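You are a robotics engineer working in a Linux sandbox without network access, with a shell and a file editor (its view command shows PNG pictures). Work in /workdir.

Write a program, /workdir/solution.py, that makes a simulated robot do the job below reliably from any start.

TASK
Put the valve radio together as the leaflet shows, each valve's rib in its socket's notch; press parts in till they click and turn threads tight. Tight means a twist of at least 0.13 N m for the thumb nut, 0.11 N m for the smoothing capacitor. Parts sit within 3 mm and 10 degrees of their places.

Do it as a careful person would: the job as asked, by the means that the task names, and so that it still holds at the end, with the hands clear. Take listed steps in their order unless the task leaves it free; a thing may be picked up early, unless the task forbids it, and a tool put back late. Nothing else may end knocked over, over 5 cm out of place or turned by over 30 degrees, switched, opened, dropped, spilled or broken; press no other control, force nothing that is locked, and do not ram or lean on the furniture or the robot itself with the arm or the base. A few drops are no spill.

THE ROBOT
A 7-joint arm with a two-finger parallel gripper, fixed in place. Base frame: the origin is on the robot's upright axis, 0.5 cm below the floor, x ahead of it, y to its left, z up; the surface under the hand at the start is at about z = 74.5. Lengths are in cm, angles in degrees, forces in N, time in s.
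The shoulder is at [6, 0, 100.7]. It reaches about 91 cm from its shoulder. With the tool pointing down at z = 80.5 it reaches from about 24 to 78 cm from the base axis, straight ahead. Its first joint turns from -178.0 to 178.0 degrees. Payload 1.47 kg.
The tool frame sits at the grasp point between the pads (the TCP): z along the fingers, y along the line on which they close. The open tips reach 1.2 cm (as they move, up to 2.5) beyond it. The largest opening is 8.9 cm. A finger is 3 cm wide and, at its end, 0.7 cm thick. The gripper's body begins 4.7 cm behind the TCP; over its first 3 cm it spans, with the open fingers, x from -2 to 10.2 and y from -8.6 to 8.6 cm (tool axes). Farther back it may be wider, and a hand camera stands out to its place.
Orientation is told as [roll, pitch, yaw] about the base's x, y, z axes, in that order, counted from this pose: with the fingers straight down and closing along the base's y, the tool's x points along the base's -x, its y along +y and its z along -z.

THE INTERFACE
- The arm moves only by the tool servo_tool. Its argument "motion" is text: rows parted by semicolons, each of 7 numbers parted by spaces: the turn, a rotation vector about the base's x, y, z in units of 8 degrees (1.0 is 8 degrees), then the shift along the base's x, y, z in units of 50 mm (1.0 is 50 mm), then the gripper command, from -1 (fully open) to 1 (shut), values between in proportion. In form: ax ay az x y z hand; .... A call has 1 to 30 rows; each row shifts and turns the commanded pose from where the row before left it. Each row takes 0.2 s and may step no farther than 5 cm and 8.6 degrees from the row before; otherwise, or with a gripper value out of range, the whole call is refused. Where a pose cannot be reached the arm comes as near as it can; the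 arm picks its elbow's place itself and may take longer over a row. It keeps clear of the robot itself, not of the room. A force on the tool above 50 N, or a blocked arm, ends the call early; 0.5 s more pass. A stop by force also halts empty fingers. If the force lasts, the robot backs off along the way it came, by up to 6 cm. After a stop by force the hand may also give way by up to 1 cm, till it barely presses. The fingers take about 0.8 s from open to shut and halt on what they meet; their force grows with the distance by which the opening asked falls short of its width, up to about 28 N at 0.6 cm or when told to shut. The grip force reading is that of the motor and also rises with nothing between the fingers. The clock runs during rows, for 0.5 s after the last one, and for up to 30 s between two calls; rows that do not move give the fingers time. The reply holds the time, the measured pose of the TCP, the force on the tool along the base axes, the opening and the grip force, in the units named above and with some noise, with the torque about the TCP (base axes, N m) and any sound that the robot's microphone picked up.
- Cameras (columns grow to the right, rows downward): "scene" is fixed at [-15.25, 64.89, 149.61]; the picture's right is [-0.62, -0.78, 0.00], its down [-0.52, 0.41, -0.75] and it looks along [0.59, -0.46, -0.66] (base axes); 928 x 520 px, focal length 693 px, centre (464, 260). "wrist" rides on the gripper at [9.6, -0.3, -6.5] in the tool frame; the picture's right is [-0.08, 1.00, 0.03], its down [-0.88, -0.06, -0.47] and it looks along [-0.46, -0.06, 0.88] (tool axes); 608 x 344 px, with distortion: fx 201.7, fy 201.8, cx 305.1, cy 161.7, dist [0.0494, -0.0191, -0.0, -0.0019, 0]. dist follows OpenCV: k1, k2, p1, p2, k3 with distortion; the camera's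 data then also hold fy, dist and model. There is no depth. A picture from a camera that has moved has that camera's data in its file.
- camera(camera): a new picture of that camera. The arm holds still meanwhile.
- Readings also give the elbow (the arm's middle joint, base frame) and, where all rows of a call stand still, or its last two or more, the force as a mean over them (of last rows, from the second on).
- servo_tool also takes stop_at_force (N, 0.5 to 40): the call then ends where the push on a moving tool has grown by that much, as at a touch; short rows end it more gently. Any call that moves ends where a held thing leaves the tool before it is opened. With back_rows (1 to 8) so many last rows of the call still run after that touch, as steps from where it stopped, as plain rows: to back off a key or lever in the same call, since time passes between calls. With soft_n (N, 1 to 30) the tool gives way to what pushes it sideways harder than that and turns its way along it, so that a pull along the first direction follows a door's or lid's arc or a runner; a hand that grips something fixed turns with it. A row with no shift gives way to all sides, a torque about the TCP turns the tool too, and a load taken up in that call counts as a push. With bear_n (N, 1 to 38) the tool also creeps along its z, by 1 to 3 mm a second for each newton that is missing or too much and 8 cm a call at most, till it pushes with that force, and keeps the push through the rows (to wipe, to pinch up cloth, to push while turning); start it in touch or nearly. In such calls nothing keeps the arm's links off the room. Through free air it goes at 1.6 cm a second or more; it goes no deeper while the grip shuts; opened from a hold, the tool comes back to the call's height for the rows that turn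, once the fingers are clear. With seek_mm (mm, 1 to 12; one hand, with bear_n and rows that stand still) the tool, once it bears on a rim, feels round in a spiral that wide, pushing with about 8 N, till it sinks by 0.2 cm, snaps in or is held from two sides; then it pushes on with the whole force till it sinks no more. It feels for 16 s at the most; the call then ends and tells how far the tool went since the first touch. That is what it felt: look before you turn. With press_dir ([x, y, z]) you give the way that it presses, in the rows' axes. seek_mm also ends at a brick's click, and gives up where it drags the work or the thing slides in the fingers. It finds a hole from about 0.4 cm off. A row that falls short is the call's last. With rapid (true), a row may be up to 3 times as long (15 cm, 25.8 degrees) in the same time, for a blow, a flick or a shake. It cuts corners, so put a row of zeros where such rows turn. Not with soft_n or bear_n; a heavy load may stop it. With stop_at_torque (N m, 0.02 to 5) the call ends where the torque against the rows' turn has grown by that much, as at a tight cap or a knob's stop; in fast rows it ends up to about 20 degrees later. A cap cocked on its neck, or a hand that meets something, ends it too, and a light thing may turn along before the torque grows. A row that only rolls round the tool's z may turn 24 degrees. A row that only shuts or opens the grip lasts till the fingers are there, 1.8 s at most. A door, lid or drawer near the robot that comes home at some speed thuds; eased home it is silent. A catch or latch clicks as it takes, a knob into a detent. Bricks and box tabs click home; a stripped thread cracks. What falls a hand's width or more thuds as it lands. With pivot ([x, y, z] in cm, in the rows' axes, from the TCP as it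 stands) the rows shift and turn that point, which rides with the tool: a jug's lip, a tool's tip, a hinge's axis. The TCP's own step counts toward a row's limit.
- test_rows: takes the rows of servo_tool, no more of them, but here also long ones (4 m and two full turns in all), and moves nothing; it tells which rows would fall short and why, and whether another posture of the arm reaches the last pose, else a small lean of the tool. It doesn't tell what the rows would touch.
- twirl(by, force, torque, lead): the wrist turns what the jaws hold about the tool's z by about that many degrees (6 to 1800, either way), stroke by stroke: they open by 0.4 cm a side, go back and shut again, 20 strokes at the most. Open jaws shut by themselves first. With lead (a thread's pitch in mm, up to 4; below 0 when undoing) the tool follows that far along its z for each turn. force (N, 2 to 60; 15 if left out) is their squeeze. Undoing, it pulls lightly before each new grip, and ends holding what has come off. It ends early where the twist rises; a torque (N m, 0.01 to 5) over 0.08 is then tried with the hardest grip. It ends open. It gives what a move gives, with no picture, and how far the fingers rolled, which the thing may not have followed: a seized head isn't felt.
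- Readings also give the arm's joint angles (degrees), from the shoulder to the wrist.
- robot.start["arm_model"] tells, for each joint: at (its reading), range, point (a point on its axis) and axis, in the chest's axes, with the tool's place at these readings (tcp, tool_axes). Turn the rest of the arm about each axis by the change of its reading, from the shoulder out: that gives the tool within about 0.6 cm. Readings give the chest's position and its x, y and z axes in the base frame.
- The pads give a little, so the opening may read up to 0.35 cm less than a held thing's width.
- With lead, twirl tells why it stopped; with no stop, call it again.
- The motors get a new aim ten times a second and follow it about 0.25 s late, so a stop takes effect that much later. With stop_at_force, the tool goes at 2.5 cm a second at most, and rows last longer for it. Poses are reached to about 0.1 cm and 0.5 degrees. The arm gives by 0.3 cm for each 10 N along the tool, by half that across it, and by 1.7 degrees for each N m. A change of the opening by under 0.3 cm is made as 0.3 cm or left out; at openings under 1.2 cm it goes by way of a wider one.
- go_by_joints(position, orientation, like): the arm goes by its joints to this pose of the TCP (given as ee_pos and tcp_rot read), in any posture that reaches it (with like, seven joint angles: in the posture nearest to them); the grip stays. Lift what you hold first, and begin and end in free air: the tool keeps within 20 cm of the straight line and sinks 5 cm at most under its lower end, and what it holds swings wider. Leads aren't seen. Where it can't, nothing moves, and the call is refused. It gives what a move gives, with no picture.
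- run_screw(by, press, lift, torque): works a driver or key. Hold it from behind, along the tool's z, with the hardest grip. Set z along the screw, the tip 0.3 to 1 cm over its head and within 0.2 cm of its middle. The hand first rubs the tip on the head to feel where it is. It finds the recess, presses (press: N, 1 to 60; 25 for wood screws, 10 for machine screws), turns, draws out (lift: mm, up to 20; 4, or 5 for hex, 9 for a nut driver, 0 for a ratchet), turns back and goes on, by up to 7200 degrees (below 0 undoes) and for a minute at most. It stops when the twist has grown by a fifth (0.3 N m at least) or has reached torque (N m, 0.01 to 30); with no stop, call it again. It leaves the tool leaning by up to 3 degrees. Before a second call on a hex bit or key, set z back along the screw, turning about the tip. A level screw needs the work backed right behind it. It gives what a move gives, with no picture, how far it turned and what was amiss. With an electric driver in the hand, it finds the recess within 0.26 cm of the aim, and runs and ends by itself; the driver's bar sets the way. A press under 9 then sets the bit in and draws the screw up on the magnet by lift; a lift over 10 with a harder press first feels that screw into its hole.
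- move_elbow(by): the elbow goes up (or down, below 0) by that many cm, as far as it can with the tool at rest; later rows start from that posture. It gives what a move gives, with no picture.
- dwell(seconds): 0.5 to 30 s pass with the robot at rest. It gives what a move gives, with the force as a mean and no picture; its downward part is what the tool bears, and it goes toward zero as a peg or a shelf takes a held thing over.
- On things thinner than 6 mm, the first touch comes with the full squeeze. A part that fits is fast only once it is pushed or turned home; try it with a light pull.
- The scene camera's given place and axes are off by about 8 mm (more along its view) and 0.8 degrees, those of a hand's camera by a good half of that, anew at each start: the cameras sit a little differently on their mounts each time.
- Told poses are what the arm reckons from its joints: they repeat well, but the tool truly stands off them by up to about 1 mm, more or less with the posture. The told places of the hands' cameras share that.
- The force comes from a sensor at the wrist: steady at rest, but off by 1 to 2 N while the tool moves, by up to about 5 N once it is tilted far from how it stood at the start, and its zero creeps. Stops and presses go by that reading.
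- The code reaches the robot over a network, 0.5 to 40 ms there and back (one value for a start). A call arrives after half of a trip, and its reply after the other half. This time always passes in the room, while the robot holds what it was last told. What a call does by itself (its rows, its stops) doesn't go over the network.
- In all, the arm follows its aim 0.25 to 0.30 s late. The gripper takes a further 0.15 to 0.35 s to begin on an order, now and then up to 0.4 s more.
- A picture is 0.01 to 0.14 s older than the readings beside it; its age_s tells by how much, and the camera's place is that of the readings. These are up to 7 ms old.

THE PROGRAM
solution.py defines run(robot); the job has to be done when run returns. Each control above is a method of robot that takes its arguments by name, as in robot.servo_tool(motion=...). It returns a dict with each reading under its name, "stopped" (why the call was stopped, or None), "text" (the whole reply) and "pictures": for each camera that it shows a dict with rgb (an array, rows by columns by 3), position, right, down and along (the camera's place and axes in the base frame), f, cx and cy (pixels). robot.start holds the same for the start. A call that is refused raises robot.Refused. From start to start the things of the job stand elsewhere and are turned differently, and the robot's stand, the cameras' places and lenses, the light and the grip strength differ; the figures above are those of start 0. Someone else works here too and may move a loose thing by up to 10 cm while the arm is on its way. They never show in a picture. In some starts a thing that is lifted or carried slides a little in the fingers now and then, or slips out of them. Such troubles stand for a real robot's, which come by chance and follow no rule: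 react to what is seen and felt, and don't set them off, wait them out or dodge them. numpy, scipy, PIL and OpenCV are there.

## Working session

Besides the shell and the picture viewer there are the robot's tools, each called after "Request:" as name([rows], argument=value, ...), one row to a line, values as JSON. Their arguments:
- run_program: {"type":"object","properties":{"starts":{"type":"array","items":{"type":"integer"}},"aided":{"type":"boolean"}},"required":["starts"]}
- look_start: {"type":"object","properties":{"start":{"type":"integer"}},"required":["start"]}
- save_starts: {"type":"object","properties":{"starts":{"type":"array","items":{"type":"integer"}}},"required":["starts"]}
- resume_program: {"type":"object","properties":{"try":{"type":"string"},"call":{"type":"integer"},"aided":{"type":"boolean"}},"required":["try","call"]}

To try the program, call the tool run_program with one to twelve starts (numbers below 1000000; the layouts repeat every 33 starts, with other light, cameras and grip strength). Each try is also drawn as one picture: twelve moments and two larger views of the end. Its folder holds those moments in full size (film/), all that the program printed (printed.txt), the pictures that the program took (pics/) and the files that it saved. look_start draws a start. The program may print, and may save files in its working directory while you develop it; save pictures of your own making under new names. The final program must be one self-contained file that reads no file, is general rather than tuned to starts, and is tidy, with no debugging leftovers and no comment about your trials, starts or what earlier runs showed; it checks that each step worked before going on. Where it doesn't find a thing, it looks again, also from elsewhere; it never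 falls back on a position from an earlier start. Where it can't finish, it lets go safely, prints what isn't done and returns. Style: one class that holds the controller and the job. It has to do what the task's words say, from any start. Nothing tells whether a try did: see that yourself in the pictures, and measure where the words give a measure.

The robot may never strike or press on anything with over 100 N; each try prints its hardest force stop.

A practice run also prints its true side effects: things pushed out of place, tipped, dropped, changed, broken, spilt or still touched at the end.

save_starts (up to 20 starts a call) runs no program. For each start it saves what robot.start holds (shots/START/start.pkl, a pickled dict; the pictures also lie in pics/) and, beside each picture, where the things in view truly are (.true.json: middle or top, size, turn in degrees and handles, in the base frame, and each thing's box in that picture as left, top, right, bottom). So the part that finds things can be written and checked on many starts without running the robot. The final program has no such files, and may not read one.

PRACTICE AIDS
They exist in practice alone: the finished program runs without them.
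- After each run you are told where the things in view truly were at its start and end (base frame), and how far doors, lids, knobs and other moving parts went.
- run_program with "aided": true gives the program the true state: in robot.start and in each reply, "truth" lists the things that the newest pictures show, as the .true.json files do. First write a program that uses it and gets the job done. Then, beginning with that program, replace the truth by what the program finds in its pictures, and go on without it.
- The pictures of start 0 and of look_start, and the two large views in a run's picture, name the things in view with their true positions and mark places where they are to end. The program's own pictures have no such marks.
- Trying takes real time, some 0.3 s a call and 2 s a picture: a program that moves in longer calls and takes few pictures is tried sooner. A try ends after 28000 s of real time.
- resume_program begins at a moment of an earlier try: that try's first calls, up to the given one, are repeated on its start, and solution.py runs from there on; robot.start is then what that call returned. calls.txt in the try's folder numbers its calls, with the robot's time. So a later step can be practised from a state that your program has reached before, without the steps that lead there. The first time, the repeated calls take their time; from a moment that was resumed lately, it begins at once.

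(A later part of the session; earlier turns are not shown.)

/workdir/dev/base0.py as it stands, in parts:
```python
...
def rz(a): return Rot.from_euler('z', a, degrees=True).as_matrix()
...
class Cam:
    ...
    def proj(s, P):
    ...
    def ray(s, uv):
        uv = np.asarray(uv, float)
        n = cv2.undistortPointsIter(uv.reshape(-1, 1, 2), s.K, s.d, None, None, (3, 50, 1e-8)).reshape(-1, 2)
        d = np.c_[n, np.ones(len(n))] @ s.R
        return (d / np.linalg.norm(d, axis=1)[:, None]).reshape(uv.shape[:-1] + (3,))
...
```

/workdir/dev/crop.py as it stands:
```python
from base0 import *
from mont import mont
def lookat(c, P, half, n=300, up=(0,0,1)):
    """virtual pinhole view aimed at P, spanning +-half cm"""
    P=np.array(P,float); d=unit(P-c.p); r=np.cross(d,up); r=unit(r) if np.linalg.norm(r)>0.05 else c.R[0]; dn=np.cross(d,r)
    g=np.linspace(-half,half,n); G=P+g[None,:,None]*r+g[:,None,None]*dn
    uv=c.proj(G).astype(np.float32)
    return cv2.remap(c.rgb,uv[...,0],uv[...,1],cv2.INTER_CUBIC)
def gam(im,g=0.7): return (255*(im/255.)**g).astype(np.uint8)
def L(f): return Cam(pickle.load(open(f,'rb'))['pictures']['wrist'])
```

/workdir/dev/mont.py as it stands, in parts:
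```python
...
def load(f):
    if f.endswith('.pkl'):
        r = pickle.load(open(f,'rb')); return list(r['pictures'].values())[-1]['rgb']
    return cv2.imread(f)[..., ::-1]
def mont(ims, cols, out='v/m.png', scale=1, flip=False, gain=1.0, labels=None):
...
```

View /workdir/v/m.png

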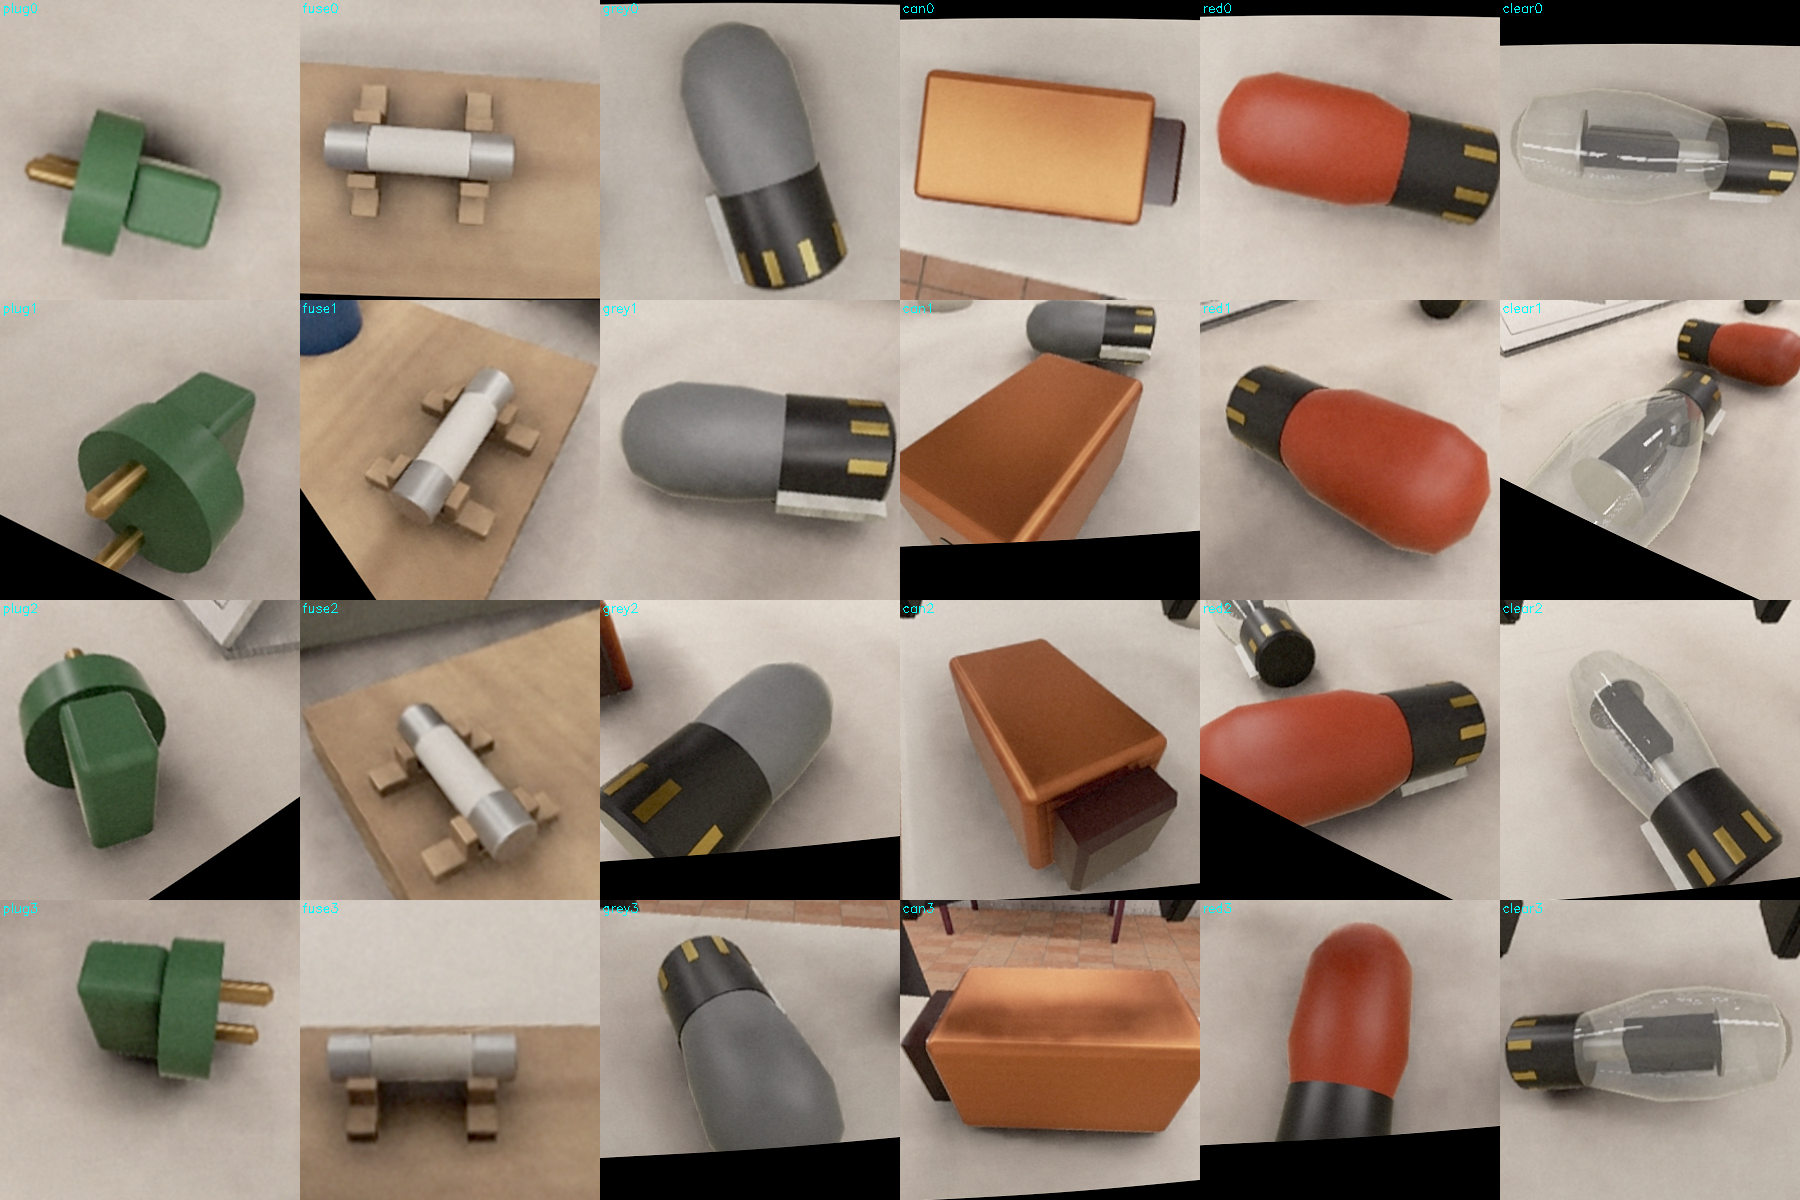

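```bash
cd /workdir/dev; python3 - <<'EOF'
from crop import *
import os
os.chdir('..')
T = [('cap', [58.2, 9.7, 77.4],4.5), ('nut', [51.1, -2.5, 74.1],1.6), ('knob', [31.2, 48.9, 74.5],2.2),  ('shield', [28.1, 58.6, 77.2],4.5), ('gold', [52.9, 39.9, 75],4.5),('dial',[66.8, 2.5, 75.1],13)]
ims=[];lb=[]
for j in range(2):
  for n,P,h in T:
    f=f'runs/007_start23/{n}_{j}.pkl'
    ims.append(gam(lookat(L(f),P,h)) if os.path.exists(f) else np.zeros((300,300,3),np.uint8)); lb.append(f'{n}{j}')
mont(ims,6,labels=lb)
fs=['ch0_0','ch2_3','ch3_1','ch5_3']
mont([gam(L(f'runs/007_start23/{f}.pkl').rgb) for f in fs],2,'v/m2.png',scale=1.5,flip=True,labels=fs)
EOF
```

```text
(no output)
```

View /workdir/v/m.png

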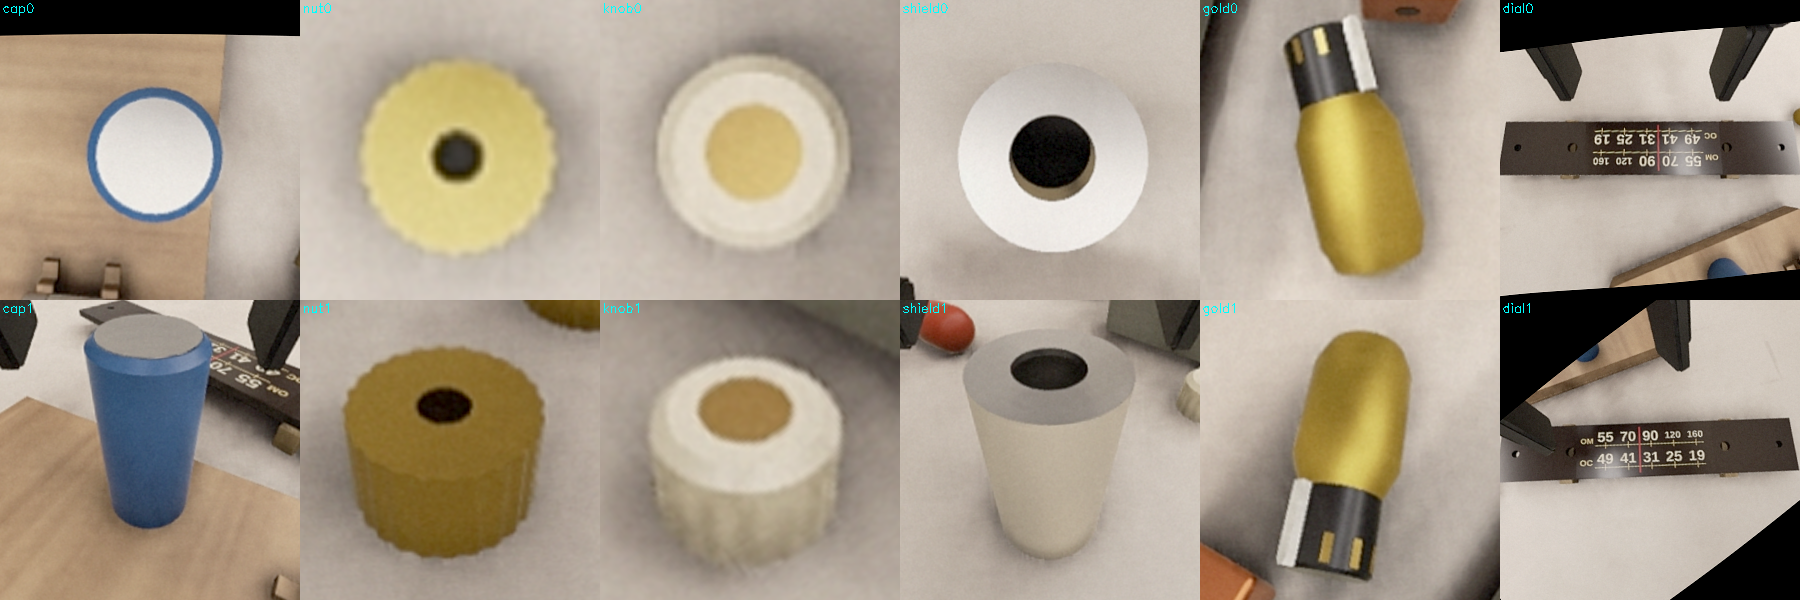

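View /workdir/v/m2.png

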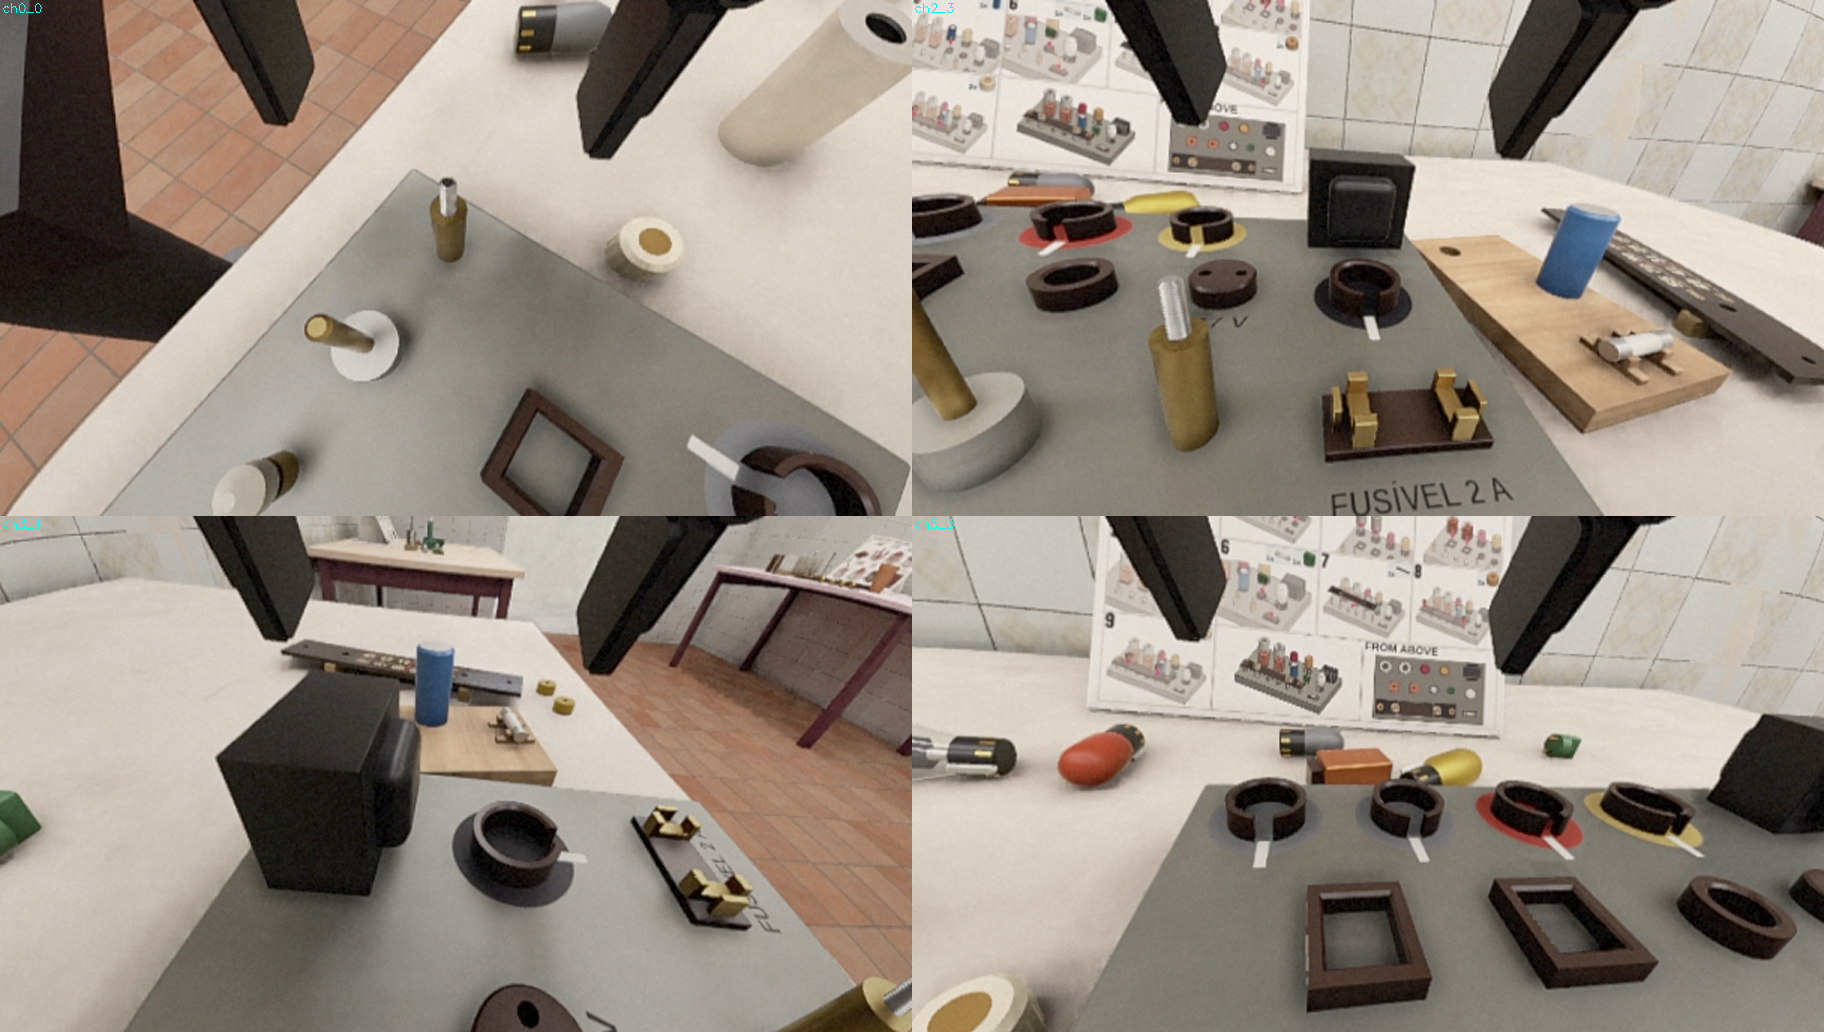

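```bash
cd /workdir/dev; cat > ba.py <<'EOF'
from crop import *
import glob, sys
from scipy.optimize import least_squares
d=sys.argv[1]
fs=sorted(glob.glob(d+'/*.pkl')); fs=[f for f in fs if 'calib' not in f]
cams=[L(f) for f in fs]; Q=np.array([pickle.load(open(f,'rb'))['q'] for f in fs])
sift=cv2.SIFT_create(contrastThreshold=0.02, enable_precise_upscale=True); F=[]
for c in cams:
    k,de=sift.detectAndCompute(cv2.cvtColor(c.rgb,cv2.COLOR_RGB2GRAY),None)
    uv=np.array([x.pt for x in k]); F.append((c.ray(uv)@c.R.T,de))
bf=cv2.BFMatcher(); M=[]
for i in range(len(cams)):
    for j in range(i):
        if np.linalg.norm(cams[i].p-cams[j].p)<3: continue
        for a,b in bf.knnMatch(F[i][1],F[j][1],k=2):
            if a.distance<0.65*b.distance: M.append(np.r_[i,j,F[i][0][a.queryIdx],F[j][0][a.trainIdx]])
M=np.array(M); print(len(M))
P=np.array([c.p for c in cams]); RR=np.array([c.R for c in cams]); n=len(cams)
def poses(x):
    p=P+np.einsum('k,nkj->nj',x[:3],RR); R=Rot.from_rotvec(x[3:6]).as_matrix()@RR
    if len(x)>6:
        y=x[6:].reshape(n,6); p=p+y[:,:3]; R=R@Rot.from_rotvec(y[:,3:]).as_matrix().transpose(0,2,1)
    return p,R
def res(x,M,full=False):
    p,R=poses(x); i=M[:,0].astype(int); j=M[:,1].astype(int)
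    a=np.einsum('nk,nkj->nj',M[:,2:5],R[i]); b=np.einsum('nk,nkj->nj',M[:,5:8],R[j]); t=p[j]-p[i]
    c=np.cross(a,b); cn=np.linalg.norm(c,axis=1); s=(np.cross(t,b)*c).sum(1)/cn**2; u=(np.cross(t,a)*c).sum(1)/cn**2
    e=(t*c).sum(1)/cn/np.sqrt(s*s+u*u)*200
    return (e,s,u) if full else e
x=np.zeros(6)
for th in (12,4,1.5):
    e,s,u=res(x,M,True); k=(abs(e)<th)&(s>4)&(u>4)
    x=least_squares(res,x,args=(M[k],),loss='cauchy',f_scale=th/4).x
    print(k.sum(),x[:3].round(3),np.degrees(x[3:]).round(3),np.median(abs(res(x,M[k]))))
Mk=M[k]
f=lambda z: np.r_[ (lambda e: np.sign(e)*np.sqrt(np.log1p((e/.4)**2)))(res(z,Mk)), (z[6:].reshape(n,6)/[.08,.08,.08,.002,.002,.002]).ravel()]
z=least_squares(f,np.r_[x,np.zeros(6*n)],x_scale='jac',max_nfev=12).x
print(z[:3].round(3),np.degrees(z[3:6]).round(3),np.median(abs(res(z,Mk))))
y=z[6:].reshape(n,6); print(y[:,:3].std(0),np.degrees(y[:,3:].std(0)))
p,R=poses(z); pickle.dump({os.path.basename(f)[:-4]:(p[i],R[i]) for i,f in enumerate(fs)},open(d+'/calib.pkl','wb'))
EOF
time python3 ba.py ../runs/007_start23
```

```text
28480
7672 [-0.048 -0.083  0.326] [-0.103 -0.052  0.205] 0.19133273955087968
6442 [-0.043 -0.072  0.408] [-0.201 -0.037  0.249] 0.1288964038093545
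5729 [-0.046 -0.071  0.411] [-0.192 -0.043  0.247] 0.1050215934404077
[-0.041 -0.037  0.399] [-0.294 -0.014  0.228] 0.09204963600449127
[0.02749391 0.02929226 0.02952605] [0.03898818 0.04109841 0.03733026]
real	0m16.514s
user	0m28.021s
sys	0m0.790s
```

```bash
cd /workdir/dev; cat >> crop.py <<'EOF'
def calibrated(d):
    C=pickle.load(open(d+'/calib.pkl','rb')); out={}
    for k,(p,R) in C.items():
        c=L(f'{d}/{k}.pkl'); c.p=p; c.R=R; out[k]=c
    return out
def samp(c,G):
    uv=c.proj(G).astype(np.float32); q=(G-c.p)@c.R.T
    im=cv2.remap(c.rgb,uv[...,0],uv[...,1],cv2.INTER_CUBIC).astype(np.float32)
    bad=(q[...,2]<0.45*np.linalg.norm(q,axis=-1))|(uv[...,0]<1)|(uv[...,0]>606)|(uv[...,1]<1)|(uv[...,1]>240)
    im[bad]=np.nan; return im
EOF
python3 - <<'EOF'
from crop import *
import warnings; warnings.simplefilter('ignore')
os.chdir('..')
C=calibrated('runs/007_start23'); cs=[c for k,c in C.items() if k.startswith('ch')]
s=33.9/36; Rc=rz(-59); o=np.array([41,30.6,73.6])
def grid(x0,x1,y0,y1,z,r):
    X,Y=np.meshgrid(np.arange(x0,x1,1/r),np.arange(y1,y0,-1/r)); return np.stack([X,Y,X*0+z],-1)*s@Rc.T+o
for z in np.arange(3.2,4.3,0.1):
    S=np.array([samp(c,grid(11,17,-9.5,-8,z,15)).mean(-1) for c in cs]); m=np.nanmedian(S,0); print(round(z,1),round(float(np.nanstd(m)),1),end='; ')
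    if z<3.25 or np.nanstd(m)>best[0]: best=(np.nanstd(m),z)
r=46
S=np.nanmedian([samp(c,grid(-19,19,-11,11,best[1],r)) for c in cs],0); im=gam(np.clip(np.nan_to_num(S),0,255)).copy()
for x in range(-18,19,2):
    for y in range(-10,11,2):
        cv2.drawMarker(im,((x+19)*r,(11-y)*r),(0,255,255),0,7)
    cv2.putText(im,str(x),((x+19)*r,14),0,.5,(0,0,255))
for y in range(-10,11,2): cv2.putText(im,str(y),(2,(11-y)*r),0,.5,(0,0,255))
mont([im],1)
EOF
```

```text
3.2 19.7; 3.3 19.4; 3.4 19.1; 3.5 19.2; 3.6 20.3; 3.7 20.8; 3.8 21.3; 3.9 22.2; 4.0 24.1; 4.1 22.6; 4.2 21.3; 
```

View /workdir/v/m.png

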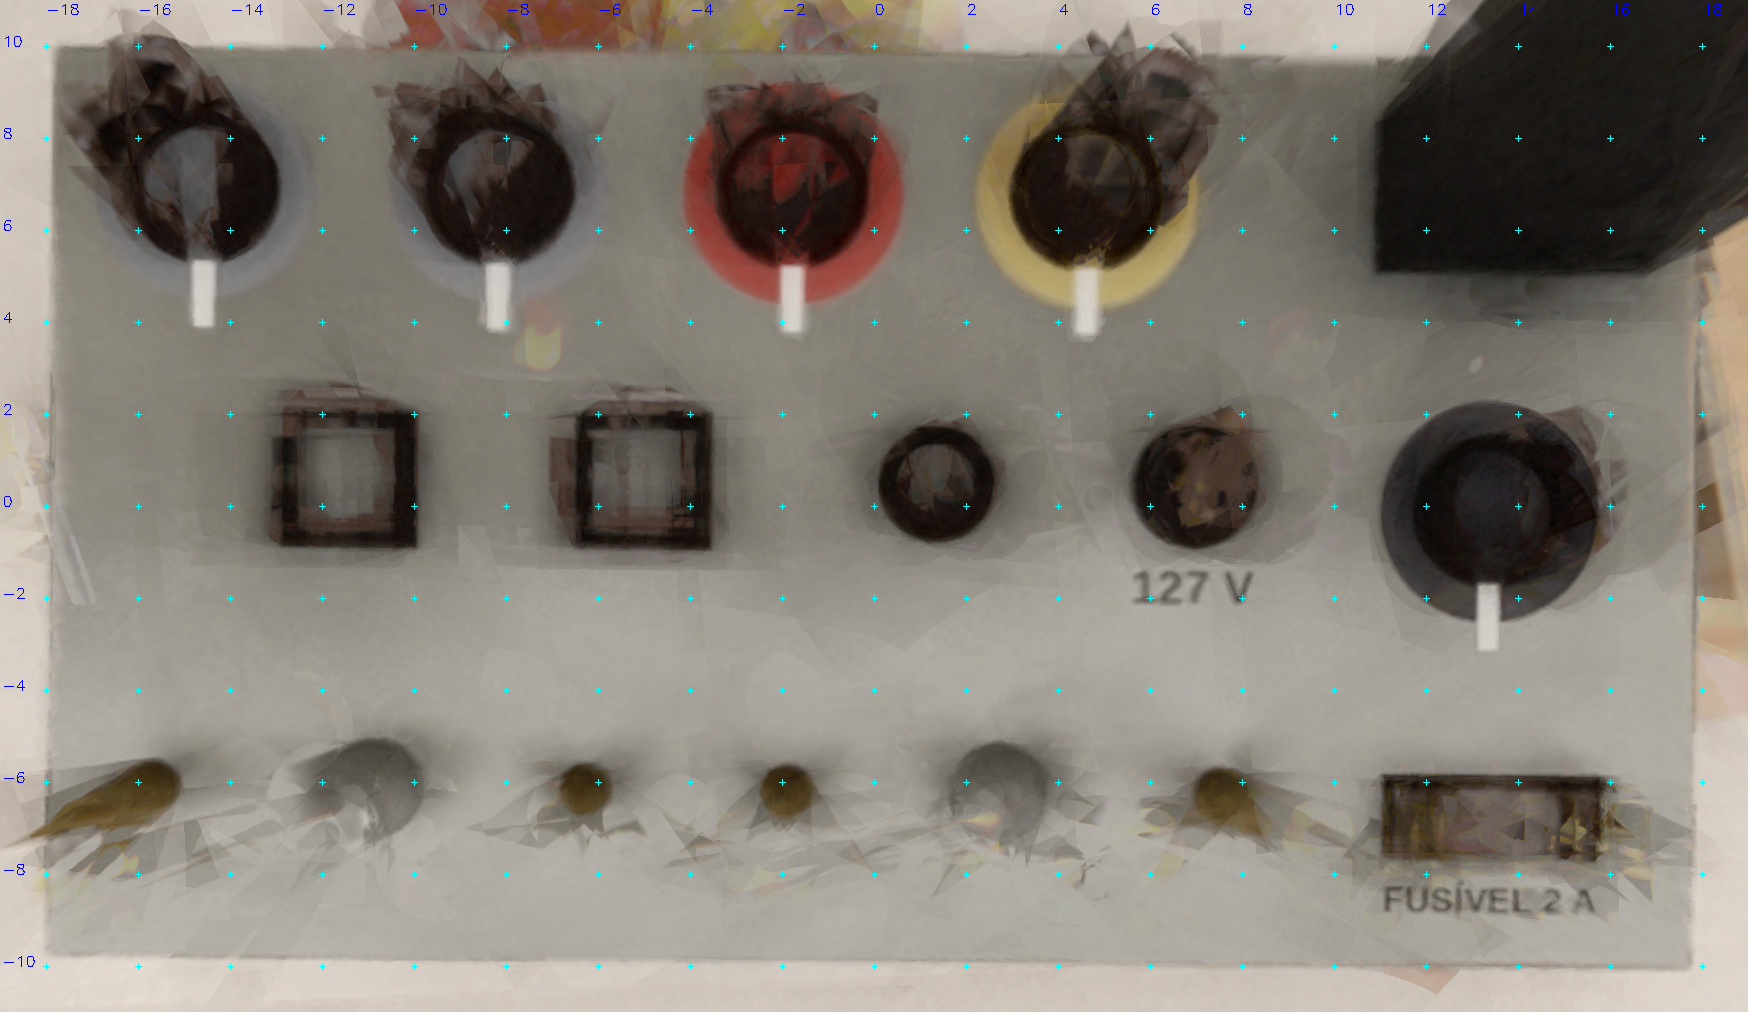

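```bash
cd /workdir/dev; cat >> crop.py <<'EOF'
def plane(o,ex,ey,x0,x1,y0,y1,r,s):
    X,Y=np.meshgrid(np.arange(x0,x1,1/r),np.arange(y1,y0,-1/r)); return np.array(o)+s*(X[...,None]*np.array(ex)+Y[...,None]*np.array(ey))
def gridded(S,x0,x1,y0,y1,r):
    im=gam(np.clip(np.nan_to_num(S),0,255),0.6).copy()
    for x in range(int(np.ceil(x0)),int(np.ceil(x1))):
        for y in range(int(np.ceil(y0)),int(np.ceil(y1))): cv2.drawMarker(im,(int(round((x-x0)*r)),int(round((y1-y)*r))),(0,255,255),0,5)
        cv2.putText(im,str(x),(int((x-x0)*r)-4,im.shape[0]-3),0,.4,(0,0,255))
    for y in range(int(np.ceil(y0)),int(np.ceil(y1))): cv2.putText(im,str(y),(2,int((y1-y)*r)+4),0,.4,(0,0,255))
    return im
EOF
python3 - <<'EOF'
from crop import *
import warnings; warnings.simplefilter('ignore')
os.chdir('..')
C=calibrated('runs/007_start23')
s=33.9/36; Rc=rz(-59.5); o=np.array([41,30.6,73.6]); ex,ey,ez=Rc.T
ims=[]
for y,names,b in [(-6.2,['ch1_3','ch2_3','ch4_3','ch3_3'],(-4,17,3,10.5)),(0.5,['ch1_3','ch2_3','ch4_3','ch3_3'],(-7,16,3,6)),(6.8,['ch2_3','ch4_3','ch3_3'],(-4,18,3,10))]:
    S=np.nanmedian([samp(C[k],plane(o+ey*y*s,ex,ez,*b,70,s)) for k in names],0); ims.append(gridded(S,*b,70))
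w=max(i.shape[1] for i in ims)
mont([np.vstack([np.pad(i,((0,0),(0,w-i.shape[1]),(0,0))) for i in ims])],1)
ims=[]
for n,P in [('plug_0', [67.3, 30.4, 74.8]), ('fuse_0', [52, 7.9, 76.2]), ('grey_0', [17.3, 52.8, 74.76]), ('can_0', [10.6, 56.9, 76.3]), ('red_0', [43.3, 61.4, 74.9]), ('clear_0', [37.6, 68.6, 75.2]),('gold_0', [52.9, 39.9, 75]),('cap_0',[56,10.5,75.0])]:
    c=C[n]; b=(-4.5,4.5,-4.5,4.5); r=50
    if n=='cap_0':
        b=(-9,9,-9,9); r=25; S=np.nanmedian([samp(C[k],plane(P,[1,0,0],[0,1,0],*b,r,s)) for k in C if k[:3] in('cap','fus','ch2','ch3','dia')],0)
    else: S=samp(c,plane(P,[1,0,0],[0,1,0],*b,r,s))
    ims.append(gridded(S,*b,r)); print(n,(c.p-P).round(1))
mont(ims,4,'v/m2.png')
EOF
```

```text
plug_0 [0.2 0.1 8.8]
fuse_0 [0.1 0.3 7.6]
grey_0 [0.1 0.1 9.1]
can_0 [0.1 0.1 7.8]
red_0 [0.3 0.1 9.1]
clear_0 [0.1 0.2 9.1]
gold_0 [ 0.4  0.3 14. ]
cap_0 [ 2.4 -0.5 11.5]
```

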